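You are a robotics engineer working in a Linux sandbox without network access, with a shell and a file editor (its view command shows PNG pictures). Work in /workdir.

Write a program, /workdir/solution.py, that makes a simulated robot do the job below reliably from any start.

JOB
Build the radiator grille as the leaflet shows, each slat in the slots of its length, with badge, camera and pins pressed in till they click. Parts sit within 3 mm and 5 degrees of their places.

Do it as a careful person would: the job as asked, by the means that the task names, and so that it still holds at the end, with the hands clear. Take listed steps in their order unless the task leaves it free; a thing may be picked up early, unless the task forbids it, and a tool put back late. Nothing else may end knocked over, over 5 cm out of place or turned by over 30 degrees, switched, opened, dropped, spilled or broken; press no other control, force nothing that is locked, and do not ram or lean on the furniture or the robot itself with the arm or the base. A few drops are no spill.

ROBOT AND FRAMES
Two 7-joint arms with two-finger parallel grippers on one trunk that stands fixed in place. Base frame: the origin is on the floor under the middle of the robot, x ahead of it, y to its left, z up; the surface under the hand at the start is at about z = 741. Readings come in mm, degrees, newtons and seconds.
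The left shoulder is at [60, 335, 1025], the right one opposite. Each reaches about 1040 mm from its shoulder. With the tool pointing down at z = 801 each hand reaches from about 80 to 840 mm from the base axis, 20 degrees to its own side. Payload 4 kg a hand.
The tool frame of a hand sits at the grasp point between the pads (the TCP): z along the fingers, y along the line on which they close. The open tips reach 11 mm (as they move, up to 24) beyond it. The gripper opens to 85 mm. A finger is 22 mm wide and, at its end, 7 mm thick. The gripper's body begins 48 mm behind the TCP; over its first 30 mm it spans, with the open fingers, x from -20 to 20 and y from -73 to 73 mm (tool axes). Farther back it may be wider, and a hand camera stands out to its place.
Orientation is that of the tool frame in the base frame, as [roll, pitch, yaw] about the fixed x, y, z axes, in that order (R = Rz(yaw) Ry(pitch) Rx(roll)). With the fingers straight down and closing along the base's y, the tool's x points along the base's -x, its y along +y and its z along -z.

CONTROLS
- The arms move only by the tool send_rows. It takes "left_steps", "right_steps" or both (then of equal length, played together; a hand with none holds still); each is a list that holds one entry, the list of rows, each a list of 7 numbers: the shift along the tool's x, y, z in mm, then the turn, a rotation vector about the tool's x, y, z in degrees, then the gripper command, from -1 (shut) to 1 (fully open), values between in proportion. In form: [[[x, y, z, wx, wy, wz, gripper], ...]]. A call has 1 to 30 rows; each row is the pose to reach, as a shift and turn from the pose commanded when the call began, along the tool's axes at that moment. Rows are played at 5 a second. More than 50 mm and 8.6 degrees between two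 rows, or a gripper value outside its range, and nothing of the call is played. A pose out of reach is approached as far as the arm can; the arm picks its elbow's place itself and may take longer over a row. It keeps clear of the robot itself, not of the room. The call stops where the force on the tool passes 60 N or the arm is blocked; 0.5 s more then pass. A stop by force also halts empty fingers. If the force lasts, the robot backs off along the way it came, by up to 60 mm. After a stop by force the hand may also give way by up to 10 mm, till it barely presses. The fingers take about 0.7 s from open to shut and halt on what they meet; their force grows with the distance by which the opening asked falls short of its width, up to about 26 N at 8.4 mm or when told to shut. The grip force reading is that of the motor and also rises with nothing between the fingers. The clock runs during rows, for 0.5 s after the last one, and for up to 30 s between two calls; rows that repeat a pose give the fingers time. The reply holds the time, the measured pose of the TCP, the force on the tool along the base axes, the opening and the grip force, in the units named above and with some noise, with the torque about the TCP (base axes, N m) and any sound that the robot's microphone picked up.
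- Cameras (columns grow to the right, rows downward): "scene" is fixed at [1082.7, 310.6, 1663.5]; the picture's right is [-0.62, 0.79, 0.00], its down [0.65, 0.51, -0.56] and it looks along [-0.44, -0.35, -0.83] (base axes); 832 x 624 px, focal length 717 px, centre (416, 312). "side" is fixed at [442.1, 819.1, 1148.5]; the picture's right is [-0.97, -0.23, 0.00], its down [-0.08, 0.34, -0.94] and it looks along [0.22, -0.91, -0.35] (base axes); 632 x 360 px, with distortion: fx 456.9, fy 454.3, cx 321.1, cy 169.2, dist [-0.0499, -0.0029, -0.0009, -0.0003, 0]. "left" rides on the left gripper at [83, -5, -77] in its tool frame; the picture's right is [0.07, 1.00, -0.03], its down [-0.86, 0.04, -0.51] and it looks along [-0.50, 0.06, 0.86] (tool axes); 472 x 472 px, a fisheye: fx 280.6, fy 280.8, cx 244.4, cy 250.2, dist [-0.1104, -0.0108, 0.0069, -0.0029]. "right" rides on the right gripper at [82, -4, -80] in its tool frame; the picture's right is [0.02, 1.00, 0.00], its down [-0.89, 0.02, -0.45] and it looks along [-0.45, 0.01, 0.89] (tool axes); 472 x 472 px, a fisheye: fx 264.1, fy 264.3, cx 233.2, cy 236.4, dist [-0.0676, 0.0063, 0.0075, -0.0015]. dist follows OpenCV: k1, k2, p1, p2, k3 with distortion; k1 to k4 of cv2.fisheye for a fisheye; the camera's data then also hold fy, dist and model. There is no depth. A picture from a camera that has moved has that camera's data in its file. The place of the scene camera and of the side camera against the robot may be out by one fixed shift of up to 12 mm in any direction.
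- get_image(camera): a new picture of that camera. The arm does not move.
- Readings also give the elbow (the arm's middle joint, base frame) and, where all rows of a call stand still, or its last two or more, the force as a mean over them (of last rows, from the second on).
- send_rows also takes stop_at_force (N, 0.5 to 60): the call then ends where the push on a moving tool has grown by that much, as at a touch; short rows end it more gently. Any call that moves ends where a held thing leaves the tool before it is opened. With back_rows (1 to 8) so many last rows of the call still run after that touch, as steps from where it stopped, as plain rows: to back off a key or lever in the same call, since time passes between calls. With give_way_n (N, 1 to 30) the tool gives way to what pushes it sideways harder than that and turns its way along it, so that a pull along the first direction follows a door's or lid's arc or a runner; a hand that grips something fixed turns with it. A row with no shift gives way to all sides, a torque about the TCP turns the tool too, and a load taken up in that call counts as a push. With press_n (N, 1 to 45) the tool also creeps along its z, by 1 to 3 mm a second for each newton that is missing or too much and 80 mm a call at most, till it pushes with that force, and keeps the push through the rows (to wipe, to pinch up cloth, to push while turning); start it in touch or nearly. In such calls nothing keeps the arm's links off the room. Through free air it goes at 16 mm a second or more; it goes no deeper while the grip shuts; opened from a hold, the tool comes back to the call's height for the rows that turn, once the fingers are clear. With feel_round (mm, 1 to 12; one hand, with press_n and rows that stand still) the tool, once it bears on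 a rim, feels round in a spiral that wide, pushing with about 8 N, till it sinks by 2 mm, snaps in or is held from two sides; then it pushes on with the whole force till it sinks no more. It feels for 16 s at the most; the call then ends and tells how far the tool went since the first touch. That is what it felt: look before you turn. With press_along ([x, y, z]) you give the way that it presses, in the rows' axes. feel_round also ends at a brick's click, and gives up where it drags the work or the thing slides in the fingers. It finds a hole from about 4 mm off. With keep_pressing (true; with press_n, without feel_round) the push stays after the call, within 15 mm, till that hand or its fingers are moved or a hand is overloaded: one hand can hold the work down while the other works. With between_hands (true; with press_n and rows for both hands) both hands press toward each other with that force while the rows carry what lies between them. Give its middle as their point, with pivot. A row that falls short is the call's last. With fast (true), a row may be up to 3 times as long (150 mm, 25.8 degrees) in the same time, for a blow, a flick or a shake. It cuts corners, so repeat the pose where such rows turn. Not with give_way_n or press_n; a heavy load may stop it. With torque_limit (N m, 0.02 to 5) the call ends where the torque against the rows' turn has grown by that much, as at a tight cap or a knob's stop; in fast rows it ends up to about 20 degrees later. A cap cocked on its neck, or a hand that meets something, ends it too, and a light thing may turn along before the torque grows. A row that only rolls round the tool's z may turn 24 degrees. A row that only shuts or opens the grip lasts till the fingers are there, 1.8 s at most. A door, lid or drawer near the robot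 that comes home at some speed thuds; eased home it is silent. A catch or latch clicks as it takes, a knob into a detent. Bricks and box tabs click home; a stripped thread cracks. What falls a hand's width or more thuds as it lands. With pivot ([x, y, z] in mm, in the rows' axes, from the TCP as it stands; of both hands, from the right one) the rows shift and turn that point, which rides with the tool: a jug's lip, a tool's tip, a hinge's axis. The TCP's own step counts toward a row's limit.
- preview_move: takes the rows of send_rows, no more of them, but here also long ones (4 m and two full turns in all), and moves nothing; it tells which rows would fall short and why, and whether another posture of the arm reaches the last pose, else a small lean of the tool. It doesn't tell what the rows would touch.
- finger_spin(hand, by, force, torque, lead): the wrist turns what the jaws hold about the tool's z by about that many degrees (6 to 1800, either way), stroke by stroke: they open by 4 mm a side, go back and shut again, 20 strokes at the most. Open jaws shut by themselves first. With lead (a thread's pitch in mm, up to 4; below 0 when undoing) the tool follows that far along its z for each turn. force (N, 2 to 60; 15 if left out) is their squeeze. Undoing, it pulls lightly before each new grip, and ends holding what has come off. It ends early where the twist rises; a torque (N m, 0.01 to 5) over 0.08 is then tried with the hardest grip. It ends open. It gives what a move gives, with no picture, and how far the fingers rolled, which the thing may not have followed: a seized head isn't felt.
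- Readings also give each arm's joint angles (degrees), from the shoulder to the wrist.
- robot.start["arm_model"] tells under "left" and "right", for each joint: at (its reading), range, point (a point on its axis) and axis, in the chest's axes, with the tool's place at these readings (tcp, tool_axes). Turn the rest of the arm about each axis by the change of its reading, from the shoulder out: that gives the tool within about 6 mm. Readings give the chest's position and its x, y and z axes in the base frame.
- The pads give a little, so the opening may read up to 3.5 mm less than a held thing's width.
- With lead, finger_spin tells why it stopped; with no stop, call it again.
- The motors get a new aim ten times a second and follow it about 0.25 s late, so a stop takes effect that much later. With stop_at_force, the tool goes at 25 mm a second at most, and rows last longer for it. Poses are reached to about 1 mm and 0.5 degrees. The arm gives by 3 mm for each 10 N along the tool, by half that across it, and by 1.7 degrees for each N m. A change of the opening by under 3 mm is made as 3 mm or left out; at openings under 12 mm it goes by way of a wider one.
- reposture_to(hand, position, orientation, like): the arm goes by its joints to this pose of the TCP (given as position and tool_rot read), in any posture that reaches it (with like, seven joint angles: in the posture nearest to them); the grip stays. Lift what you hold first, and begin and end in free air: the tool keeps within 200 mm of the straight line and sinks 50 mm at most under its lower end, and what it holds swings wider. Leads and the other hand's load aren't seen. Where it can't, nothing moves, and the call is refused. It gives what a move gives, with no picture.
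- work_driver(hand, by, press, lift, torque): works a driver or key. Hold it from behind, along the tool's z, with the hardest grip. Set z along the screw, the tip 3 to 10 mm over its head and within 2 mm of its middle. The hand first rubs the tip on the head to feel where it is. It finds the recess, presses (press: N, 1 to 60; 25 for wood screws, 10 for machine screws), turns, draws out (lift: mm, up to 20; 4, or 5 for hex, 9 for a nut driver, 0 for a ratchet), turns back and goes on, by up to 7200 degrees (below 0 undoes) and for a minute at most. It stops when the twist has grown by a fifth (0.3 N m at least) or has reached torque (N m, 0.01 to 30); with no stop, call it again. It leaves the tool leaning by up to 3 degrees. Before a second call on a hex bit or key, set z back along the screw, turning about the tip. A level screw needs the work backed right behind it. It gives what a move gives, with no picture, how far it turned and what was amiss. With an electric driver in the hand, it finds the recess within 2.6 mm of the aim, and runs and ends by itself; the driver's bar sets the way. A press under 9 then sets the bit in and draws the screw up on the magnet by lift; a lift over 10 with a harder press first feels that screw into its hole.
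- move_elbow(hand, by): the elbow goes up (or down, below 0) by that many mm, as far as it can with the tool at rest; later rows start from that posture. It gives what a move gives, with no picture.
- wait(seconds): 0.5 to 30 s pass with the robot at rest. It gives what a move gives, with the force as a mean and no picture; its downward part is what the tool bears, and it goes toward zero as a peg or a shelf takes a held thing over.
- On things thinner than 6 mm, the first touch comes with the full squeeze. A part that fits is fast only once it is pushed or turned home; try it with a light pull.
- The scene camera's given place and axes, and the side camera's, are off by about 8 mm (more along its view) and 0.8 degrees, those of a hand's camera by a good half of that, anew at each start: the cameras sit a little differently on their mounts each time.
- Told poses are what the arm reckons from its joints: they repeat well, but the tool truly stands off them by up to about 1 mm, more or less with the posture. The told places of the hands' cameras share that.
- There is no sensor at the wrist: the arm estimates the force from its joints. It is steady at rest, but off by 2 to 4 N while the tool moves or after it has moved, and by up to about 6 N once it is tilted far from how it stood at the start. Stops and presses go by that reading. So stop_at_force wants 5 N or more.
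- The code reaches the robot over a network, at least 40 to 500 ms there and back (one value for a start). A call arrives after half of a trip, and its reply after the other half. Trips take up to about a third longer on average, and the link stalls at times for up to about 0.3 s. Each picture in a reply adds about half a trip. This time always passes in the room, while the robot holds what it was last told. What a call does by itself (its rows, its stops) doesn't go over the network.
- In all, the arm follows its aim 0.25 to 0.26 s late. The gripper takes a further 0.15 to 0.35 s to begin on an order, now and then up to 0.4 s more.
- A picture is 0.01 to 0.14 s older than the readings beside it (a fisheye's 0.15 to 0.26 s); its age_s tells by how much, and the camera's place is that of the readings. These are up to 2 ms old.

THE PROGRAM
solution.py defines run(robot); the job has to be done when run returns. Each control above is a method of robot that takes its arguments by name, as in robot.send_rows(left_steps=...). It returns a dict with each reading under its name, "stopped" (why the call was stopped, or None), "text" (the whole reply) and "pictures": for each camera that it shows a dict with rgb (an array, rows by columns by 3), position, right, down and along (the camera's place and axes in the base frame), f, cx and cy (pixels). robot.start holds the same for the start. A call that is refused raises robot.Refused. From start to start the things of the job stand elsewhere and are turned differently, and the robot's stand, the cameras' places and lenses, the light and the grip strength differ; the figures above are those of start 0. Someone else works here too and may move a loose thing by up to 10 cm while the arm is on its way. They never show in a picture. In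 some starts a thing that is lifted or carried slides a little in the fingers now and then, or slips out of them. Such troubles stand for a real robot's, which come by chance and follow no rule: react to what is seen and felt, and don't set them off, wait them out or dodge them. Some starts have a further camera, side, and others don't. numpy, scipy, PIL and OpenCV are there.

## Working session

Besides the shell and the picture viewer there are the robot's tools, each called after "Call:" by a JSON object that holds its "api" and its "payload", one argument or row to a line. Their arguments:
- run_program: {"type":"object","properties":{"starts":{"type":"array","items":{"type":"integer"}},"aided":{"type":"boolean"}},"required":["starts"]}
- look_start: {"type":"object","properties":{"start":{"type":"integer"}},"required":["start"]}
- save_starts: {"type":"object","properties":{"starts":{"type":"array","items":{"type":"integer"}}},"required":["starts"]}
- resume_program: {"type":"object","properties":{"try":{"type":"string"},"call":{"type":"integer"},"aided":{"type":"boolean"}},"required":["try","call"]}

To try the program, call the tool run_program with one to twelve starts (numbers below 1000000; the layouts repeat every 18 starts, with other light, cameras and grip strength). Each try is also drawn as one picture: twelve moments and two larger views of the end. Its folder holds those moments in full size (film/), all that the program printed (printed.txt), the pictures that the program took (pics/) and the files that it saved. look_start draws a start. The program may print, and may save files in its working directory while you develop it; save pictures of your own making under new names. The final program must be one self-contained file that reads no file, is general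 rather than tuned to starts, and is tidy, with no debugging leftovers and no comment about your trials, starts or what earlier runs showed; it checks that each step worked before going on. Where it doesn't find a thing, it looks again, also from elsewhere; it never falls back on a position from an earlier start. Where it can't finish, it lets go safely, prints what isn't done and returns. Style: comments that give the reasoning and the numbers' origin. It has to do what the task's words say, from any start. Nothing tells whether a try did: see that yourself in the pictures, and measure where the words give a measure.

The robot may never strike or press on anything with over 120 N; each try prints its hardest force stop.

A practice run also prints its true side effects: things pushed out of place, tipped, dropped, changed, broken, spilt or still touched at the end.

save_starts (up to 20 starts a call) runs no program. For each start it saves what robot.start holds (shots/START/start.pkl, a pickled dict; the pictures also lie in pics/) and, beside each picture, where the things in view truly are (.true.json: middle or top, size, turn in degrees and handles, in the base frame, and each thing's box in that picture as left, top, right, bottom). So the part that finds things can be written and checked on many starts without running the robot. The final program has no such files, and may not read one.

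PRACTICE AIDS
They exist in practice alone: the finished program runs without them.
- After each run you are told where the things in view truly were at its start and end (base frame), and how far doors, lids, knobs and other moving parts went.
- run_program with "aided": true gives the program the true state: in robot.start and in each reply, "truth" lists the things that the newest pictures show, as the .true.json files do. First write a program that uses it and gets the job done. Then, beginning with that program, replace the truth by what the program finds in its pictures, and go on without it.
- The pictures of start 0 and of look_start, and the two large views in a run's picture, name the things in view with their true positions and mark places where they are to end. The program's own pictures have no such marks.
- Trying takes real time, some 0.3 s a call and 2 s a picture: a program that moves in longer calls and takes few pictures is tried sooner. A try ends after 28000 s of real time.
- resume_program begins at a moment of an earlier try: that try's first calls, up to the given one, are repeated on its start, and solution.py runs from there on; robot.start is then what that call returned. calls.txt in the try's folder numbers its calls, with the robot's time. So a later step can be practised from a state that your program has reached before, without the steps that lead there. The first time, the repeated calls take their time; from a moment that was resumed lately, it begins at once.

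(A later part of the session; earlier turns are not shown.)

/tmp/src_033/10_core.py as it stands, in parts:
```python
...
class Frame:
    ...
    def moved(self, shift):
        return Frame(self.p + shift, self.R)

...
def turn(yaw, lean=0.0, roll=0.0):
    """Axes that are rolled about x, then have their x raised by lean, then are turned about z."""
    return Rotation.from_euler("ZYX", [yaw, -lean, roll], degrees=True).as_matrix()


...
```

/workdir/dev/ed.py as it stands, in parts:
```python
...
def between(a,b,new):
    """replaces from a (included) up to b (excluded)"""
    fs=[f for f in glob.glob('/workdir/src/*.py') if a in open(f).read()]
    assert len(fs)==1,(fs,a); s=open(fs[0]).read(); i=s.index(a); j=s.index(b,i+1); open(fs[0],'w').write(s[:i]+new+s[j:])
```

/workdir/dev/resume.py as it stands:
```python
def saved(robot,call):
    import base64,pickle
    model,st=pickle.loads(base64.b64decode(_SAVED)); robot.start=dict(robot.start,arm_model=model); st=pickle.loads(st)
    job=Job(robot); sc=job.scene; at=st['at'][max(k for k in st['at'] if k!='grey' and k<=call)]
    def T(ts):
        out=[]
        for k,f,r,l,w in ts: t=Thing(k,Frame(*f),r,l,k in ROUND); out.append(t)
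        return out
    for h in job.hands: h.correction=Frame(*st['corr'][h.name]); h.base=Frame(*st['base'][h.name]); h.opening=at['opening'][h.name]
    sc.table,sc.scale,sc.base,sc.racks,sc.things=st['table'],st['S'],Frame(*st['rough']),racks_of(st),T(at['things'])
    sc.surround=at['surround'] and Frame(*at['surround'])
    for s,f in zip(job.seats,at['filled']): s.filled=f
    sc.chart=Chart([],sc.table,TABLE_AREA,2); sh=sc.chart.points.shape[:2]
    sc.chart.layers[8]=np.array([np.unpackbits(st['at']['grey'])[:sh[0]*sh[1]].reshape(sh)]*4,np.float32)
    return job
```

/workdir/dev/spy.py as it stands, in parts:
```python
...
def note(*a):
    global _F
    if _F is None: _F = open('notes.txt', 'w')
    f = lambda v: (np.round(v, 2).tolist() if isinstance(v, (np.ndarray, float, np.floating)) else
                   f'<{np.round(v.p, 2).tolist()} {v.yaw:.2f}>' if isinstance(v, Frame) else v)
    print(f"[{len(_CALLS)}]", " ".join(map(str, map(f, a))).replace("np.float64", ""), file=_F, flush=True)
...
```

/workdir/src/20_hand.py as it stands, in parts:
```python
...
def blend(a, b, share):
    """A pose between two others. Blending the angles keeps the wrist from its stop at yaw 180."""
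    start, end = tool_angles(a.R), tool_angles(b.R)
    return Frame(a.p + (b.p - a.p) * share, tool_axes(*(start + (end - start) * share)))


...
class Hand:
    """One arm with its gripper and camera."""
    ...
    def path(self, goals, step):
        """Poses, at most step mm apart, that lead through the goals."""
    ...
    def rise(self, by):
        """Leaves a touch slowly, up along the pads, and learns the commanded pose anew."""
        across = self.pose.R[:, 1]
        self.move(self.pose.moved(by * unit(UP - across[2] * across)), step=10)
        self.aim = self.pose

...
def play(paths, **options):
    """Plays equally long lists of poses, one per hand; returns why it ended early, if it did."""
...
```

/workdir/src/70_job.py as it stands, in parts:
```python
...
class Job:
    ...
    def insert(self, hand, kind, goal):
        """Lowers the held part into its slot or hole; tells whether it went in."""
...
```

View /workdir/runs/036_start17/pics/000_scene.png

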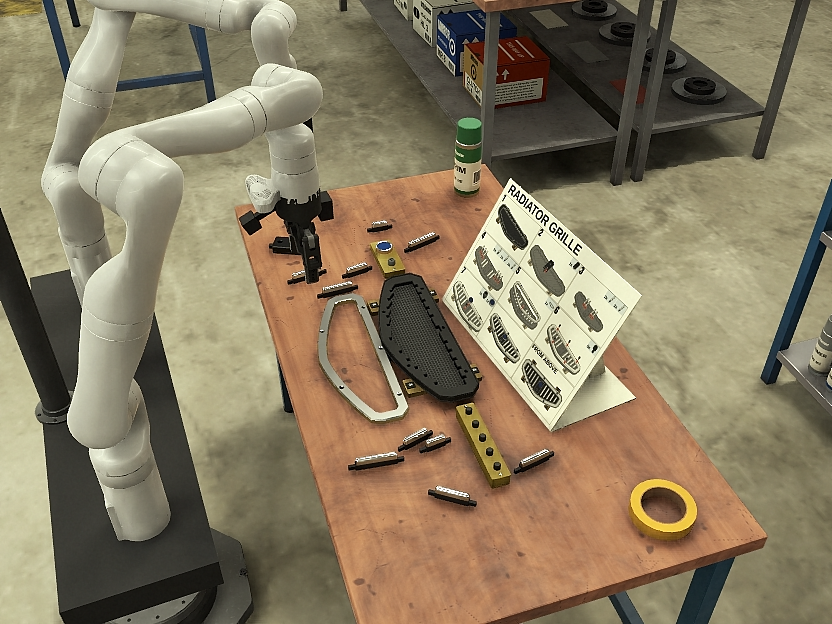

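View /workdir/v/a.png

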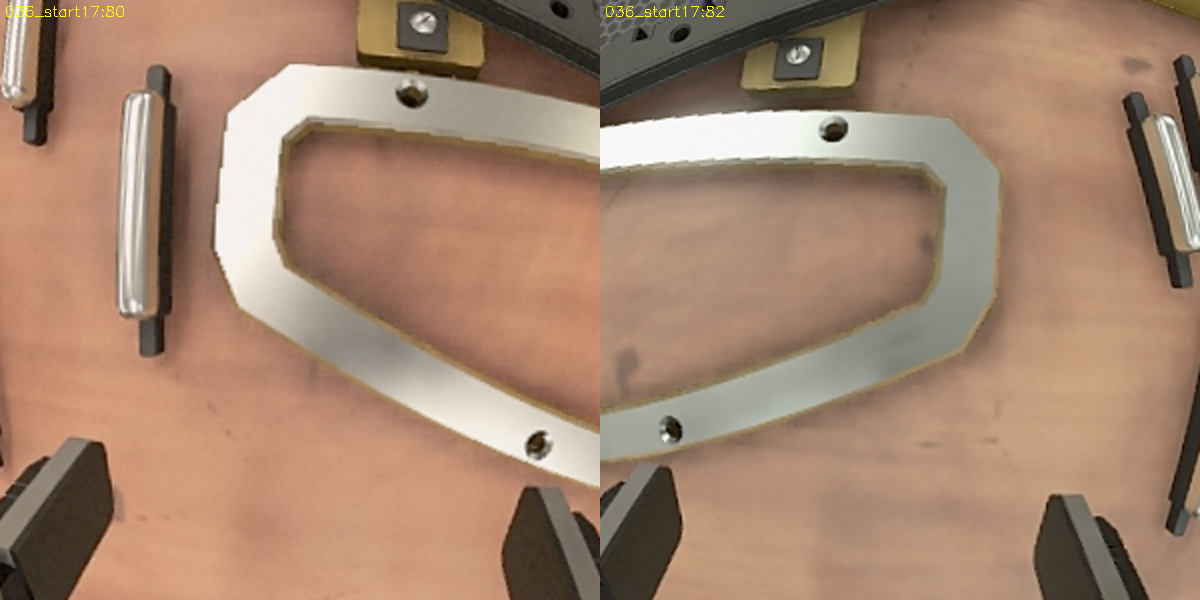

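```bash
cd /workdir && ls runs/036_start17/pics/*.png | head -40 | tr '\n' ' '; cat dev/go.py; cat dev/build.py
```

```text
runs/036_start17/pics/000_left.png runs/036_start17/pics/000_right.png runs/036_start17/pics/000_scene.png runs/036_start17/pics/000_side.png runs/036_start17/pics/011_left.png runs/036_start17/pics/014_left.png runs/036_start17/pics/016_left.png runs/036_start17/pics/019_left.png runs/036_start17/pics/021_left.png runs/036_start17/pics/024_left.png runs/036_start17/pics/026_left.png runs/036_start17/pics/029_left.png runs/036_start17/pics/031_left.png runs/036_start17/pics/034_left.png runs/036_start17/pics/037_left.png runs/036_start17/pics/039_left.png runs/036_start17/pics/042_left.png runs/036_start17/pics/046_right.png runs/036_start17/pics/049_right.png runs/036_start17/pics/051_right.png runs/036_start17/pics/054_right.png runs/036_start17/pics/056_right.png runs/036_start17/pics/059_right.png runs/036_start17/pics/061_right.png runs/036_start17/pics/064_right.png runs/036_start17/pics/066_right.png runs/036_start17/pics/069_right.png runs/036_start17/pics/072_right.png runs/036_start17/pics/074_right.png runs/036_start17/pics/077_right.png runs/036_start17/pics/081_left.png runs/036_start17/pics/083_left.png runs/036_start17/pics/086_left.png runs/036_start17/pics/088_left.png runs/036_start17/pics/092_right.png runs/036_start17/pics/094_right.png runs/036_start17/pics/097_right.png runs/036_start17/pics/099_right.png runs/036_start17/pics/103_left.png runs/036_start17/pics/105_right.png 
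def run(robot):
    job = saved(robot, CALL)
    for h in job.hands:
        if h.gap < 80: h.release()
    job.clear_hands()
    job.scene.mishap = job.scene.base.p; job.scene.scans = 5
    n = sum(s.filled for s in job.seats) + 1
    attempt = job.attempt
    def att(seat):
        if sum(s.filled for s in job.seats) >= n: raise KeyboardInterrupt
        attempt(seat)
    job.attempt = att
    try: job.build()
    except KeyboardInterrupt: print('The grille: one more part is in')
    except Failed as e: print('Stopping', e)
CALL = 720
import sys,glob,re
def source(extra=None,final=False):
    s=''.join(open(f).read() for f in sorted(glob.glob('/workdir/src/*.py')))
    if final: return ''.join(l for l in s.splitlines(True) if not re.match(r'\s*note\(',l)).rstrip()+'\n'
    if extra:
        s+=open(extra).read()
        if len(sys.argv)>2:
            import pickle,base64
            d='/workdir/runs/'+sys.argv[2]; start=pickle.load(open(d+'/log.pkl','rb'))[0]
            s+='\n_SAVED=%r\n'%base64.b64encode(pickle.dumps((start['arm_model'],open(d+'/state.pkl','rb').read())))
            s+=open('/workdir/dev/resume.py').read()
    return s+open('/workdir/dev/spy.py').read()
if __name__=='__main__':
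    a=sys.argv[1] if len(sys.argv)>1 else None
    s=source(None,True) if a=='final' else source(a)
    from lint import lint; lint(s,a=='final'); open('/workdir/solution.py','w').write(s); print(len(s.splitlines()),'lines')
```

```bash
cd /workdir && cat dev/resume.py && cat > dev/x3.py <<'EOF'

def run(robot):
    """rocking test"""
    import pickle as _p, base64 as _b
    robot.start['arm_model'] = _p.loads(_b.b64decode(_SAVED))[0]
    hands = [Hand(robot, 'left'), Hand(robot, 'right')]
    for h in hands: h.opening = 0
    hooks = {h: h.pose for h in hands}
    way = -turn(-4.5)[:, 0]
    for k in range(30):
        done = {h: (h.pose.p - hook.p) @ way for h, hook in hooks.items()}
        if min(done.values()) > 30: break
        lead = {h: 18 if h is hands[k % 2] else 4 for h in hands}
        goals = {h: hooks[h].moved(min(done[h] + lead[h], 45) * way) for h in hands}
        t = play({h: [blend(h.aim, goals[h], min(1, j / 5)) for j in range(1, 8)] for h in hands})
        if not t:
            for h in hands: h.aim = goals[h]
        note("ROCK", k, t, [((h.pose.p - hooks[h].p).round(1).tolist(), h.force.round().tolist()) for h in hooks])
    for h in hands: h.rise(40)
    robot.get_image(camera='scene')
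EOF
python dev/build.py dev/x3.py 036_start17; sed -n 84,90p runs/036_start17/calls.txt | cut -c1-150
```

```text
def saved(robot,call):
    import base64,pickle
    model,st=pickle.loads(base64.b64decode(_SAVED)); robot.start=dict(robot.start,arm_model=model); st=pickle.loads(st)
    job=Job(robot); sc=job.scene; at=st['at'][max(k for k in st['at'] if k!='grey' and k<=call)]
    def T(ts):
        out=[]
        for k,f,r,l,w in ts: t=Thing(k,Frame(*f),r,l,k in ROUND); out.append(t)
        return out
    for h in job.hands: h.correction=Frame(*st['corr'][h.name]); h.base=Frame(*st['base'][h.name]); h.opening=at['opening'][h.name]
    sc.table,sc.scale,sc.base,sc.racks,sc.things=st['table'],st['S'],Frame(*st['rough']),racks_of(st),T(at['things'])
    sc.surround=at['surround'] and Frame(*at['surround'])
    for s,f in zip(job.seats,at['filled']): s.filled=f
    sc.chart=Chart([],sc.table,TABLE_AREA,2); sh=sc.chart.points.shape[:2]
    sc.chart.layers[8]=np.array([np.unpackbits(st['at']['grey'])[:sh[0]*sh[1]].reshape(sh)]*4,np.float32)
    return job
2091 lines
84 209.5 s send_rows
85 211.6 s send_rows
86 214.6 s send_rows
87 215.8 s send_rows
88 217.0 s send_rows
89 218.2 s send_rows
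90 219.4 s send_rows
```

Call:
{"api": "resume_program", "payload": {
  "try": "036_start17",
  "call": 86
}}

```text
start 17: the program ran to its end; ended at 279 s after 30 calls; force stops 0; side effects: none; picture: runs/037_start17/film.png
truly, at the start (base frame, mm): longest slat middle [808.0, 235.0, 760.0], turned -76.0 degrees; longest slat middle [473.0, -371.0, 760.0], turned -100.0 degrees; long slat middle [512.0, 213.0, 760.0], turned -84.0 degrees; long slat middle [561.0, 133.0, 760.0], turned -90.0 degrees; medium slat middle [741.0, -476.0, 760.0], turned -82.0 degrees; medium slat middle [570.0, -494.0, 760.0], turned -130.0 degrees; short slat middle [625.0, 186.0, 760.0], turned -83.0 degrees; short slat middle [559.0, -348.0, 760.0], turned -77.0 degrees; shortest slat middle [735.0, 336.0, 760.0], turned -94.0 degrees; shortest slat middle [590.0, -371.0, 760.0], turned -85.0 degrees; centre bar middle [509.0, 339.0, 757.0], turned -119.0 degrees; grille surround middle [522.0, -84.0, 753.0], turned -94.0 degrees; ring badge middle [709.0, 231.0, 764.0], turned -94.0 degrees; front camera middle [705.0, 171.0, 766.0], turned -94.0 degrees; push pin middle [673.0, -336.0, 769.0], turned -94.0 degrees; push pin middle [671.0, -371.0, 769.0], turned -94.0 degrees
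truly, at the end (base frame, mm): longest slat middle [808.0, 235.0, 760.0], turned -76.0 degrees; longest slat middle [473.0, -371.0, 760.0], turned -100.0 degrees; long slat middle [512.0, 213.0, 760.0], turned -84.0 degrees; long slat middle [561.0, 133.0, 760.0], turned -90.0 degrees; medium slat middle [741.0, -476.0, 760.0], turned -82.0 degrees; medium slat middle [570.0, -494.0, 760.0], turned -130.0 degrees; short slat middle [625.0, 186.0, 760.0], turned -83.0 degrees; short slat middle [559.0, -348.0, 760.0], turned -77.0 degrees; shortest slat middle [735.0, 336.0, 760.0], turned -94.0 degrees; shortest slat middle [590.0, -371.0, 760.0], turned -85.0 degrees; centre bar middle [509.0, 339.0, 757.0], turned -119.0 degrees; grille surround middle [495.0, -80.0, 753.0], turned -95.0 degrees; ring badge middle [709.0, 231.0, 764.0], turned -94.0 degrees; front camera middle [705.0, 171.0, 766.0], turned -94.0 degrees; push pin middle [673.0, -336.0, 769.0], turned -94.0 degrees; push pin middle [671.0, -371.0, 769.0], turned -94.0 degrees
```

```bash
cd /workdir && cat runs/037_start17/notes.txt | cut -c1-200
```

```text
[1] ROCK 0 None [([-15.2, 0.8, 0.9], [3.0, -1.0, -2.0]), ([-3.5, -0.1, 0.5], [-1.0, 0.0, -0.0])]
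[2] ROCK 1 None [([-15.3, 0.9, 0.9], [5.0, -2.0, -1.0]), ([-15.2, 1.7, 0.9], [10.0, -1.0, -3.0])]
[3] ROCK 2 None [([-16.6, 1.5, 1.4], [26.0, -6.0, -9.0]), ([-15.0, 1.8, 1.0], [7.0, -0.0, -2.0])]
[4] ROCK 3 None [([-15.7, 0.9, 0.9], [8.0, -3.0, -2.0]), ([-16.4, 1.8, 1.0], [24.0, -3.0, -8.0])]
[5] ROCK 4 None [([-16.8, 1.5, 1.7], [26.0, -8.0, -9.0]), ([-15.2, 2.0, 1.0], [9.0, -1.0, -2.0])]
[6] ROCK 5 None [([-15.9, 0.9, 1.2], [9.0, -2.0, -3.0]), ([-16.4, 1.9, 1.4], [23.0, -2.0, -8.0])]
[7] ROCK 6 None [([-17.1, 1.5, 1.5], [27.0, -5.0, -10.0]), ([-15.3, 2.1, 1.1], [6.0, -1.0, -1.0])]
[8] ROCK 7 None [([-15.8, 1.0, 1.2], [9.0, -1.0, -0.0]), ([-16.6, 1.9, 1.5], [24.0, -2.0, -9.0])]
[9] ROCK 8 None [([-17.1, 1.3, 1.3], [25.0, -5.0, -9.0]), ([-15.6, 2.2, 1.4], [6.0, -0.0, -0.0])]
[10] ROCK 9 None [([-16.1, 0.9, 1.2], [7.0, -3.0, -2.0]), ([-16.9, 2.1, 1.6], [24.0, 0.0, -9.0])]
[11] ROCK 10 None [([-17.4, 1.2, 1.6], [25.0, -5.0, -11.0]), ([-15.7, 2.6, 1.2], [4.0, 1.0, -0.0])]
[12] ROCK 11 None [([-16.2, 0.8, 1.3], [6.0, -2.0, -2.0]), ([-17.0, 2.1, 1.7], [23.0, -0.0, -9.0])]
[13] ROCK 12 None [([-17.4, 1.4, 1.6], [25.0, -7.0, -10.0]), ([-15.8, 2.6, 1.3], [7.0, 0.0, -0.0])]
[14] ROCK 13 None [([-16.6, 0.8, 1.4], [6.0, -3.0, -2.0]), ([-17.1, 2.3, 1.7], [24.0, -0.0, -9.0])]
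[15] ROCK 14 None [([-17.9, 1.2, 1.9], [26.0, -6.0, -9.0]), ([-15.9, 2.7, 1.7], [6.0, -0.0, -1.0])]
[16] ROCK 15 None [([-16.8, 0.6, 1.5], [7.0, -4.0, -2.0]), ([-17.3, 2.3, 1.9], [24.0, -1.0, -8.0])]
[17] ROCK 16 None [([-18.0, 1.4, 1.7], [25.0, -6.0, -9.0]), ([-16.2, 2.6, 1.6], [7.0, 2.0, -1.0])]
[18] ROCK 17 None [([-16.8, 0.7, 1.5], [7.0, -2.0, -3.0]), ([-17.6, 2.7, 1.8], [24.0, 1.0, -7.0])]
[19] ROCK 18 None [([-18.1, 1.2, 1.8], [26.0, -7.0, -11.0]), ([-16.4, 2.8, 1.9], [6.0, 2.0, -1.0])]
[20] ROCK 19 None [([-16.9, 0.9, 1.5], [6.0, -2.0, -1.0]), ([-17.6, 2.5, 2.1], [23.0, 1.0, -9.0])]
[21] ROCK 20 None [([-18.2, 1.0, 1.8], [25.0, -5.0, -9.0]), ([-16.7, 2.9, 1.6], [7.0, 3.0, -0.0])]
[22] ROCK 21 None [([-17.2, 0.6, 1.7], [7.0, -4.0, -3.0]), ([-18.0, 2.8, 2.0], [24.0, 1.0, -8.0])]
[23] ROCK 22 None [([-18.3, 1.3, 2.1], [25.0, -6.0, -8.0]), ([-16.8, 2.9, 2.1], [6.0, 1.0, 2.0])]
[24] ROCK 23 None [([-17.3, 0.6, 1.7], [6.0, -2.0, -1.0]), ([-18.1, 2.8, 2.4], [23.0, -1.0, -6.0])]
[25] ROCK 24 None [([-18.8, 1.0, 2.3], [25.0, -6.0, -8.0]), ([-17.3, 2.9, 2.4], [6.0, 2.0, 2.0])]
[26] ROCK 25 None [([-23.0, 1.4, 0.1], [-1.0, -1.0, 0.0]), ([-34.9, 3.3, 0.8], [-2.0, -0.0, -1.0])]
[27] ROCK 26 None [([-40.9, 3.6, 0.4], [-0.0, -1.0, -2.0]), ([-37.8, 3.1, 0.0], [-1.0, -0.0, -1.0])]
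[30] cpu 0.16
```

```bash
cd /workdir && python - <<'EOF'
import sys; sys.path.insert(0,'dev')
from ed import *
between('''        way, far = -pose.R[:, 0], overlap + 17 * scale''','''    def carry_both''','''        way, far = -pose.R[:, 0], overlap + 17 * scale     # the hooks have some 14 mm of play
        ramp = [min(k / 5, 1) for k in range(1, 13)]
        for _ in range(80):                                # a tight one gives 0.1 mm a second
            done = min((hand.pose.p - hook.p) @ way for hand, hook in hooks.items())
            note("PULL", done, far, [((h.pose.p - hooks[h].p).round(1).tolist(), h.force.round().tolist()) for h in hooks])
            # Aiming 17 mm ahead pulls with 25 N at most, so it isn't flung when it comes free.
            goals = {hand: hook.moved((done + 17) * way) for hand, hook in hooks.items()}
            if done > far or play({hand: [blend(hand.aim, goal, share) for share in ramp]
                                   for hand, goal in goals.items()}):
                break
            for hand, goal in goals.items():
                hand.aim = goal
        play({hand: [blend(hand.aim, hand.pose.moved(-3 * way), share) for share in ramp]
              for hand in hooks})
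        for hand in hooks:
            hand.rise(40)

''')
EOF
grep -n "def pull_out" -A32 src/70_job.py; python dev/build.py
```

```text
376:    def pull_out(self, poses, overlap):
377-        """Slides the surround out from under the base's edge, after which it is looked for anew.
378-
379-        It can sit tighter there than the pads hold, so the shut fingers hook into its opening.
380-        """
381-        scale, hooks = self.scene.scale, {}
382-        for hand, pose in poses.items():
383-            hooks[hand] = pose * Frame([0, 120 * scale * hand.side, 0]) * pinch(0, 3, 15 * scale, 0)
384-            hand.move(hooks[hand].moved(40 * UP), opening=0)
385-            if hand.feel(hooks[hand], step=4):
386-                hooks[hand] = hand.aim.moved(2 * UP)
387-        way, far = -pose.R[:, 0], overlap + 17 * scale     # the hooks have some 14 mm of play
388-        ramp = [min(k / 5, 1) for k in range(1, 13)]
389-        for _ in range(80):                                # a tight one gives 0.1 mm a second
390-            done = min((hand.pose.p - hook.p) @ way for hand, hook in hooks.items())
391-            note("PULL", done, far, [((h.pose.p - hooks[h].p).round(1).tolist(), h.force.round().tolist()) for h in hooks])
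392-            # Aiming 17 mm ahead pulls with 25 N at most, so it isn't flung when it comes free.
393-            goals = {hand: hook.moved((done + 17) * way) for hand, hook in hooks.items()}
394-            if done > far or play({hand: [blend(hand.aim, goal, share) for share in ramp]
395-                                   for hand, goal in goals.items()}):
396-                break
397-            for hand, goal in goals.items():
398-                hand.aim = goal
399-        play({hand: [blend(hand.aim, hand.pose.moved(-3 * way), share) for share in ramp]
400-              for hand in hooks})
401-        for hand in hooks:
402-            hand.rise(40)
403-
404-    def carry_both(self, grips, goals, step, **options):
405-        """Moves what both hands hold to its goal, which each hand reckons in its own way."""
406-        flip = Frame([0, 0, 0], FINGERS_DOWN)           # blend() takes poses that point down
407-        ways = {hand: (hand.aim * grips[hand].inverse() * flip, goals[hand] * flip)
408-                for hand in grips}
2056 lines
```

Call:
{"api": "run_program", "payload": {
  "starts": [251,269,234,236,238,241,244,247,249]
}}

```text
start 251: the program ran to its end; ended at 1283 s after 557 calls; force stops 1, the hardest at 60 N; side effects: none; picture: runs/038_start251/film.png
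truly, at the start (base frame, mm): longest slat middle [808.0, 235.0, 760.0], turned -76.0 degrees; longest slat middle [473.0, -371.0, 760.0], turned -100.0 degrees; long slat middle [512.0, 213.0, 760.0], turned -84.0 degrees; long slat middle [561.0, 133.0, 760.0], turned -90.0 degrees; medium slat middle [741.0, -476.0, 760.0], turned -82.0 degrees; medium slat middle [570.0, -494.0, 760.0], turned -130.0 degrees; short slat middle [625.0, 186.0, 760.0], turned -83.0 degrees; short slat middle [559.0, -348.0, 760.0], turned -77.0 degrees; shortest slat middle [735.0, 336.0, 760.0], turned -94.0 degrees; shortest slat middle [590.0, -371.0, 760.0], turned -85.0 degrees; centre bar middle [509.0, 339.0, 757.0], turned -119.0 degrees; grille surround middle [522.0, -84.0, 753.0], turned -94.0 degrees; ring badge middle [709.0, 231.0, 764.0], turned -94.0 degrees; front camera middle [705.0, 171.0, 766.0], turned -94.0 degrees; push pin middle [673.0, -336.0, 769.0], turned -94.0 degrees; push pin middle [671.0, -371.0, 769.0], turned -94.0 degrees
truly, at the end (base frame, mm): longest slat middle [663.0, -133.0, 776.0], turned -94.0 degrees; longest slat middle [669.0, -44.0, 776.0], turned -94.0 degrees; long slat middle [665.0, -159.0, 776.0], turned -94.0 degrees; long slat middle [674.0, -16.0, 776.0], turned -94.0 degrees; medium slat middle [667.0, -187.0, 776.0], turned -94.0 degrees; medium slat middle [680.0, 11.0, 776.0], turned -94.0 degrees; short slat middle [688.0, 37.0, 776.0], turned -94.0 degrees; short slat middle [671.0, -214.0, 776.0], turned -94.0 degrees; shortest slat middle [695.0, 65.0, 776.0], turned -94.0 degrees; shortest slat middle [675.0, -242.0, 776.0], turned -94.0 degrees; centre bar middle [662.0, -87.0, 774.0], turned -94.0 degrees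; grille surround middle [662.0, -87.0, 780.0], turned -94.0 degrees; ring badge middle [678.0, -88.0, 783.0], turned -94.0 degrees; front camera middle [635.0, -85.0, 785.0], turned -94.0 degrees; push pin middle [725.0, -91.0, 782.0], turned -93.0 degrees; push pin middle [625.0, 4.0, 782.0], turned -93.0 degrees
The grille is built.

start 269: the program ran to its end; ended at 1221 s after 564 calls; force stops 0; side effects: none; picture: runs/038_start269/film.png
truly, at the start (base frame, mm): longest slat middle [808.0, 235.0, 760.0], turned -76.0 degrees; longest slat middle [473.0, -371.0, 760.0], turned -100.0 degrees; long slat middle [512.0, 213.0, 760.0], turned -84.0 degrees; long slat middle [561.0, 133.0, 760.0], turned -90.0 degrees; medium slat middle [741.0, -476.0, 760.0], turned -82.0 degrees; medium slat middle [570.0, -494.0, 760.0], turned -130.0 degrees; short slat middle [625.0, 186.0, 760.0], turned -83.0 degrees; short slat middle [559.0, -348.0, 760.0], turned -77.0 degrees; shortest slat middle [735.0, 336.0, 760.0], turned -94.0 degrees; shortest slat middle [590.0, -371.0, 760.0], turned -85.0 degrees; centre bar middle [509.0, 339.0, 757.0], turned -119.0 degrees; grille surround middle [522.0, -84.0, 753.0], turned -94.0 degrees; ring badge middle [709.0, 231.0, 764.0], turned -94.0 degrees; front camera middle [705.0, 171.0, 766.0], turned -94.0 degrees; push pin middle [673.0, -336.0, 769.0], turned -94.0 degrees; push pin middle [671.0, -371.0, 769.0], turned -94.0 degrees
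truly, at the end (base frame, mm): longest slat middle [669.0, -44.0, 776.0], turned -94.0 degrees; longest slat middle [663.0, -132.0, 776.0], turned -94.0 degrees; long slat middle [665.0, -159.0, 776.0], turned -94.0 degrees; long slat middle [674.0, -17.0, 776.0], turned -94.0 degrees; medium slat middle [668.0, -187.0, 776.0], turned -94.0 degrees; medium slat middle [680.0, 10.0, 776.0], turned -94.0 degrees; short slat middle [687.0, 38.0, 776.0], turned -94.0 degrees; short slat middle [671.0, -215.0, 776.0], turned -94.0 degrees; shortest slat middle [695.0, 65.0, 776.0], turned -94.0 degrees; shortest slat middle [675.0, -243.0, 776.0], turned -94.0 degrees; centre bar middle [662.0, -87.0, 774.0], turned -94.0 degrees; grille surround middle [662.0, -87.0, 780.0], turned -94.0 degrees; ring badge middle [678.0, -88.0, 783.0], turned -93.0 degrees; front camera middle [635.0, -85.0, 785.0], turned -93.0 degrees; push pin middle [725.0, -91.0, 782.0], turned -93.0 degrees; push pin middle [625.0, 4.0, 782.0], turned -93.0 degrees
The grille is built.

start 234: the program ran to its end; ended at 1134 s after 502 calls; force stops 0; side effects: none; picture: runs/038_start234/film.png
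truly, at the start (base frame, mm): longest slat middle [782.0, 264.0, 753.0], turned -96.0 degrees; longest slat middle [634.0, 164.0, 753.0], turned -84.0 degrees; long slat middle [706.0, -600.0, 753.0], turned -119.0 degrees; long slat middle [508.0, 107.0, 753.0], turned -101.0 degrees; medium slat middle [592.0, -390.0, 753.0], turned 70.0 degrees; medium slat middle [475.0, -497.0, 753.0], turned 77.0 degrees; short slat middle [568.0, -466.0, 753.0], turned 70.0 degrees; short slat middle [723.0, 351.0, 753.0], turned 75.0 degrees; shortest slat middle [646.0, 104.0, 753.0], turned 70.0 degrees; shortest slat middle [429.0, -393.0, 753.0], turned 97.0 degrees; centre bar middle [632.0, 267.0, 751.0], turned -94.0 degrees; grille surround middle [501.0, -119.0, 747.0], turned -90.0 degrees; ring badge middle [737.0, 178.0, 756.0], turned -96.0 degrees; front camera middle [731.0, 123.0, 758.0], turned -96.0 degrees; push pin middle [680.0, -391.0, 761.0], turned -96.0 degrees; push pin middle [677.0, -423.0, 761.0], turned -96.0 degrees
truly, at the end (base frame, mm): longest slat middle [679.0, -177.0, 768.0], turned -96.0 degrees; longest slat middle [686.0, -97.0, 768.0], turned -96.0 degrees; long slat middle [679.0, -202.0, 768.0], turned -96.0 degrees; long slat middle [692.0, -72.0, 768.0], turned -96.0 degrees; medium slat middle [699.0, -47.0, 768.0], turned 84.0 degrees; medium slat middle [681.0, -228.0, 768.0], turned 84.0 degrees; short slat middle [683.0, -253.0, 768.0], turned 84.0 degrees; short slat middle [706.0, -22.0, 768.0], turned 84.0 degrees; shortest slat middle [714.0, 3.0, 768.0], turned 84.0 degrees; shortest slat middle [686.0, -279.0, 768.0], turned 84.0 degrees; centre bar middle [679.0, -136.0, 765.0], turned -96.0 degrees; grille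 surround middle [680.0, -137.0, 771.0], turned -96.0 degrees; ring badge middle [694.0, -138.0, 774.0], turned -97.0 degrees; front camera middle [654.0, -134.0, 776.0], turned -96.0 degrees; push pin middle [737.0, -142.0, 773.0], turned -96.0 degrees; push pin middle [648.0, -52.0, 773.0], turned -95.0 degrees
The grille is built.

start 236: the program ran to its end; ended at 957 s after 460 calls; force stops 0; side effects: none; picture: runs/038_start236/film.png
truly, at the start (base frame, mm): longest slat middle [608.0, 323.0, 761.0], turned -65.0 degrees; longest slat middle [685.0, -258.0, 761.0], turned -94.0 degrees; long slat middle [599.0, 243.0, 761.0], turned -83.0 degrees; long slat middle [497.0, -356.0, 761.0], turned -71.0 degrees; medium slat middle [523.0, -449.0, 761.0], turned 111.0 degrees; medium slat middle [653.0, -334.0, 761.0], turned 72.0 degrees; short slat middle [648.0, 388.0, 761.0], turned 62.0 degrees; short slat middle [578.0, 206.0, 761.0], turned 89.0 degrees; shortest slat middle [456.0, 181.0, 761.0], turned 103.0 degrees; shortest slat middle [818.0, -484.0, 761.0], turned 115.0 degrees; centre bar middle [513.0, 346.0, 758.0], turned -98.0 degrees; grille surround middle [524.0, -40.0, 755.0], turned -99.0 degrees; ring badge middle [713.0, 261.0, 764.0], turned -89.0 degrees; front camera middle [714.0, 205.0, 766.0], turned -89.0 degrees; push pin middle [722.0, -311.0, 769.0], turned -89.0 degrees; push pin middle [722.0, -343.0, 769.0], turned -89.0 degrees
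truly, at the end (base frame, mm): longest slat middle [696.0, -99.0, 776.0], turned -89.0 degrees; longest slat middle [695.0, -18.0, 776.0], turned -89.0 degrees; long slat middle [698.0, 8.0, 776.0], turned -89.0 degrees; long slat middle [700.0, -125.0, 776.0], turned -89.0 degrees; medium slat middle [704.0, -150.0, 776.0], turned 91.0 degrees; medium slat middle [701.0, 33.0, 776.0], turned 91.0 degrees; short slat middle [710.0, -174.0, 776.0], turned 91.0 degrees; short slat middle [706.0, 58.0, 776.0], turned 91.0 degrees; shortest slat middle [711.0, 84.0, 776.0], turned 91.0 degrees; shortest slat middle [715.0, -200.0, 776.0], turned 91.0 degrees; centre bar middle [692.0, -58.0, 773.0], turned -89.0 degrees; grille surround middle [692.0, -58.0, 779.0], turned -89.0 degrees; ring badge middle [706.0, -58.0, 782.0], turned -89.0 degrees; front camera middle [666.0, -58.0, 784.0], turned -89.0 degrees; push pin middle [750.0, -58.0, 781.0], turned -89.0 degrees; push pin middle [651.0, 22.0, 781.0], turned -89.0 degrees
The grille is built.

start 238: the program ran to its end; ended at 1197 s after 534 calls; force stops 0; side effects: none; picture: runs/038_start238/film.png
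truly, at the start (base frame, mm): longest slat middle [492.0, -463.0, 759.0], turned -107.0 degrees; longest slat middle [562.0, 160.0, 759.0], turned 102.0 degrees; long slat middle [543.0, -313.0, 759.0], turned -94.0 degrees; long slat middle [589.0, -355.0, 759.0], turned -107.0 degrees; medium slat middle [854.0, 205.0, 759.0], turned 54.0 degrees; medium slat middle [597.0, -453.0, 759.0], turned 61.0 degrees; short slat middle [713.0, 323.0, 759.0], turned 69.0 degrees; short slat middle [808.0, -488.0, 759.0], turned 106.0 degrees; shortest slat middle [509.0, 241.0, 759.0], turned 84.0 degrees; shortest slat middle [606.0, 208.0, 759.0], turned -104.0 degrees; centre bar middle [552.0, 336.0, 757.0], turned -124.0 degrees; grille surround middle [508.0, -82.0, 752.0], turned -84.0 degrees; ring badge middle [728.0, 232.0, 763.0], turned -92.0 degrees; front camera middle [725.0, 168.0, 765.0], turned -92.0 degrees; push pin middle [707.0, -334.0, 768.0], turned -92.0 degrees; push pin middle [706.0, -371.0, 768.0], turned -92.0 degrees
truly, at the end (base frame, mm): longest slat middle [692.0, -137.0, 776.0], turned -92.0 degrees; longest slat middle [695.0, -43.0, 776.0], turned 88.0 degrees; long slat middle [700.0, -14.0, 776.0], turned -92.0 degrees; long slat middle [694.0, -166.0, 776.0], turned -92.0 degrees; medium slat middle [705.0, 15.0, 776.0], turned 88.0 degrees; medium slat middle [698.0, -195.0, 776.0], turned 88.0 degrees; short slat middle [712.0, 44.0, 776.0], turned 88.0 degrees; short slat middle [702.0, -224.0, 776.0], turned 88.0 degrees; shortest slat middle [708.0, -253.0, 776.0], turned 88.0 degrees; shortest slat middle [719.0, 72.0, 776.0], turned -92.0 degrees; centre bar middle [688.0, -89.0, 774.0], turned -92.0 degrees; grille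 surround middle [689.0, -90.0, 780.0], turned -92.0 degrees; ring badge middle [705.0, -90.0, 784.0], turned -92.0 degrees; front camera middle [659.0, -88.0, 786.0], turned -94.0 degrees; push pin middle [755.0, -92.0, 782.0], turned -92.0 degrees; push pin middle [647.0, 5.0, 782.0], turned -92.0 degrees
The grille is built.

start 241: the program ran to its end; ended at 1119 s after 501 calls; force stops 0; side effects: none; picture: runs/038_start241/film.png
truly, at the start (base frame, mm): longest slat middle [844.0, -507.0, 749.0], turned -73.0 degrees; longest slat middle [624.0, -447.0, 749.0], turned -48.0 degrees; long slat middle [739.0, 422.0, 749.0], turned 74.0 degrees; long slat middle [808.0, 250.0, 749.0], turned 61.0 degrees; medium slat middle [574.0, 153.0, 749.0], turned 116.0 degrees; medium slat middle [502.0, -329.0, 749.0], turned -89.0 degrees; short slat middle [575.0, 221.0, 749.0], turned 63.0 degrees; short slat middle [507.0, 179.0, 749.0], turned -110.0 degrees; shortest slat middle [635.0, -304.0, 749.0], turned -104.0 degrees; shortest slat middle [643.0, -337.0, 749.0], turned -105.0 degrees; centre bar middle [510.0, 368.0, 746.0], turned -103.0 degrees; grille surround middle [564.0, -65.0, 743.0], turned -91.0 degrees; ring badge middle [737.0, 258.0, 752.0], turned -92.0 degrees; front camera middle [735.0, 202.0, 754.0], turned -92.0 degrees; push pin middle [721.0, -314.0, 757.0], turned -92.0 degrees; push pin middle [720.0, -346.0, 757.0], turned -92.0 degrees
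truly, at the end (base frame, mm): longest slat middle [704.0, -102.0, 764.0], turned -91.0 degrees; longest slat middle [706.0, -20.0, 764.0], turned -92.0 degrees; long slat middle [707.0, -126.0, 764.0], turned 88.0 degrees; long slat middle [710.0, 5.0, 764.0], turned 88.0 degrees; medium slat middle [716.0, 30.0, 764.0], turned 88.0 degrees; medium slat middle [710.0, -152.0, 764.0], turned -92.0 degrees; short slat middle [714.0, -177.0, 764.0], turned 88.0 degrees; short slat middle [721.0, 55.0, 764.0], turned -92.0 degrees; shortest slat middle [728.0, 80.0, 764.0], turned -92.0 degrees; shortest slat middle [719.0, -202.0, 764.0], turned -92.0 degrees; centre bar middle [702.0, -60.0, 761.0], turned -91.0 degrees; grille surround middle [702.0, -60.0, 767.0], turned -92.0 degrees; ring badge middle [717.0, -61.0, 770.0], turned -92.0 degrees; front camera middle [677.0, -60.0, 772.0], turned -94.0 degrees; push pin middle [760.0, -62.0, 769.0], turned -92.0 degrees; push pin middle [665.0, 22.0, 769.0], turned -92.0 degrees
The grille is built.

start 244: the program ran to its end; ended at 1133 s after 483 calls; force stops 0; side effects: none; picture: runs/038_start244/film.png
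truly, at the start (base frame, mm): longest slat middle [707.0, -534.0, 752.0], turned -103.0 degrees; longest slat middle [605.0, 235.0, 752.0], turned 95.0 degrees; long slat middle [653.0, 133.0, 752.0], turned -117.0 degrees; long slat middle [587.0, -489.0, 752.0], turned -78.0 degrees; medium slat middle [830.0, 198.0, 752.0], turned -69.0 degrees; medium slat middle [533.0, -370.0, 752.0], turned -103.0 degrees; short slat middle [648.0, -360.0, 752.0], turned -57.0 degrees; short slat middle [621.0, -448.0, 752.0], turned -97.0 degrees; shortest slat middle [702.0, 366.0, 752.0], turned -100.0 degrees; shortest slat middle [571.0, 187.0, 752.0], turned 123.0 degrees; centre bar middle [565.0, 307.0, 750.0], turned -67.0 degrees; grille surround middle [567.0, -149.0, 746.0], turned -79.0 degrees; ring badge middle [710.0, 240.0, 756.0], turned -85.0 degrees; front camera middle [715.0, 184.0, 758.0], turned -85.0 degrees; push pin middle [757.0, -330.0, 760.0], turned -85.0 degrees; push pin middle [760.0, -363.0, 760.0], turned -85.0 degrees
truly, at the end (base frame, mm): longest slat middle [717.0, -121.0, 767.0], turned -85.0 degrees; longest slat middle [710.0, -40.0, 767.0], turned 95.0 degrees; long slat middle [712.0, -15.0, 767.0], turned -85.0 degrees; long slat middle [723.0, -146.0, 767.0], turned -85.0 degrees; medium slat middle [714.0, 11.0, 767.0], turned -85.0 degrees; medium slat middle [728.0, -170.0, 767.0], turned -85.0 degrees; short slat middle [717.0, 36.0, 767.0], turned -85.0 degrees; short slat middle [735.0, -195.0, 767.0], turned -85.0 degrees; shortest slat middle [743.0, -219.0, 767.0], turned -85.0 degrees; shortest slat middle [720.0, 62.0, 767.0], turned 95.0 degrees; centre bar middle [710.0, -80.0, 765.0], turned -85.0 degrees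; grille surround middle [711.0, -81.0, 771.0], turned -85.0 degrees; ring badge middle [725.0, -79.0, 773.0], turned -83.0 degrees; front camera middle [685.0, -82.0, 775.0], turned -85.0 degrees; push pin middle [768.0, -76.0, 772.0], turned -85.0 degrees; push pin middle [665.0, -3.0, 772.0], turned -84.0 degrees
The grille is built.

start 247: the program ran to its end; ended at 1203 s after 584 calls; force stops 0; side effects: none; picture: runs/038_start247/film.png
truly, at the start (base frame, mm): longest slat middle [588.0, 164.0, 745.0], turned 83.0 degrees; longest slat middle [605.0, -318.0, 745.0], turned -71.0 degrees; long slat middle [577.0, 248.0, 745.0], turned -55.0 degrees; long slat middle [624.0, -421.0, 745.0], turned -89.0 degrees; medium slat middle [614.0, -278.0, 745.0], turned 97.0 degrees; medium slat middle [596.0, 333.0, 745.0], turned -82.0 degrees; short slat middle [573.0, -359.0, 745.0], turned -67.0 degrees; short slat middle [806.0, 315.0, 745.0], turned -92.0 degrees; shortest slat middle [678.0, 414.0, 745.0], turned -103.0 degrees; shortest slat middle [665.0, -483.0, 745.0], turned -91.0 degrees; centre bar middle [567.0, 428.0, 742.0], turned -80.0 degrees; grille surround middle [511.0, -59.0, 738.0], turned -99.0 degrees; ring badge middle [710.0, 294.0, 748.0], turned -87.0 degrees; front camera middle [714.0, 234.0, 750.0], turned -87.0 degrees; push pin middle [743.0, -274.0, 753.0], turned -87.0 degrees; push pin middle [745.0, -309.0, 753.0], turned -87.0 degrees
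truly, at the end (base frame, mm): longest slat middle [704.0, 16.0, 761.0], turned 93.0 degrees; longest slat middle [708.0, -72.0, 761.0], turned -87.0 degrees; long slat middle [705.0, 43.0, 761.0], turned -87.0 degrees; long slat middle [713.0, -98.0, 761.0], turned -87.0 degrees; medium slat middle [719.0, -125.0, 761.0], turned 93.0 degrees; medium slat middle [708.0, 70.0, 761.0], turned -87.0 degrees; short slat middle [726.0, -152.0, 761.0], turned -87.0 degrees; short slat middle [713.0, 97.0, 761.0], turned -87.0 degrees; shortest slat middle [716.0, 125.0, 761.0], turned -87.0 degrees; shortest slat middle [734.0, -179.0, 761.0], turned -87.0 degrees; centre bar middle [702.0, -28.0, 758.0], turned -87.0 degrees; grille surround middle [703.0, -28.0, 764.0], turned -87.0 degrees; ring badge middle [718.0, -27.0, 767.0], turned -87.0 degrees; front camera middle [675.0, -30.0, 769.0], turned -87.0 degrees; push pin middle [764.0, -25.0, 766.0], turned -87.0 degrees; push pin middle [655.0, 57.0, 766.0], turned -87.0 degrees
The grille is built.

start 249: the program ran to its end; ended at 1051 s after 465 calls; force stops 0; side effects: none; picture: runs/038_start249/film.png
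truly, at the start (base frame, mm): longest slat middle [593.0, -439.0, 757.0], turned -104.0 degrees; longest slat middle [534.0, -314.0, 757.0], turned -108.0 degrees; long slat middle [575.0, 199.0, 757.0], turned 87.0 degrees; long slat middle [589.0, 317.0, 757.0], turned 111.0 degrees; medium slat middle [800.0, 358.0, 757.0], turned 77.0 degrees; medium slat middle [578.0, 264.0, 757.0], turned 100.0 degrees; short slat middle [736.0, 447.0, 757.0], turned -61.0 degrees; short slat middle [613.0, -273.0, 757.0], turned -69.0 degrees; shortest slat middle [691.0, -473.0, 757.0], turned -61.0 degrees; shortest slat middle [651.0, -218.0, 757.0], turned -107.0 degrees; centre bar middle [536.0, 356.0, 754.0], turned -81.0 degrees; grille surround middle [509.0, -43.0, 750.0], turned -85.0 degrees; ring badge middle [699.0, 302.0, 760.0], turned -87.0 degrees; front camera middle [702.0, 237.0, 763.0], turned -87.0 degrees; push pin middle [724.0, -264.0, 766.0], turned -87.0 degrees; push pin middle [726.0, -301.0, 766.0], turned -87.0 degrees
truly, at the end (base frame, mm): longest slat middle [692.0, -69.0, 774.0], turned -87.0 degrees; longest slat middle [688.0, 25.0, 774.0], turned -87.0 degrees; long slat middle [690.0, 54.0, 774.0], turned 93.0 degrees; long slat middle [697.0, -97.0, 774.0], turned 93.0 degrees; medium slat middle [703.0, -127.0, 774.0], turned 93.0 degrees; medium slat middle [694.0, 84.0, 774.0], turned 93.0 degrees; short slat middle [698.0, 112.0, 774.0], turned -87.0 degrees; short slat middle [710.0, -155.0, 774.0], turned -87.0 degrees; shortest slat middle [718.0, -184.0, 774.0], turned -87.0 degrees; shortest slat middle [703.0, 142.0, 774.0], turned -87.0 degrees; centre bar middle [687.0, -22.0, 771.0], turned -87.0 degrees;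 grille surround middle [686.0, -22.0, 778.0], turned -87.0 degrees; ring badge middle [704.0, -21.0, 781.0], turned -88.0 degrees; front camera middle [658.0, -23.0, 783.0], turned -88.0 degrees; push pin middle [753.0, -19.0, 780.0], turned -87.0 degrees; push pin middle [637.0, 69.0, 780.0], turned -87.0 degrees
The grille is built.
```

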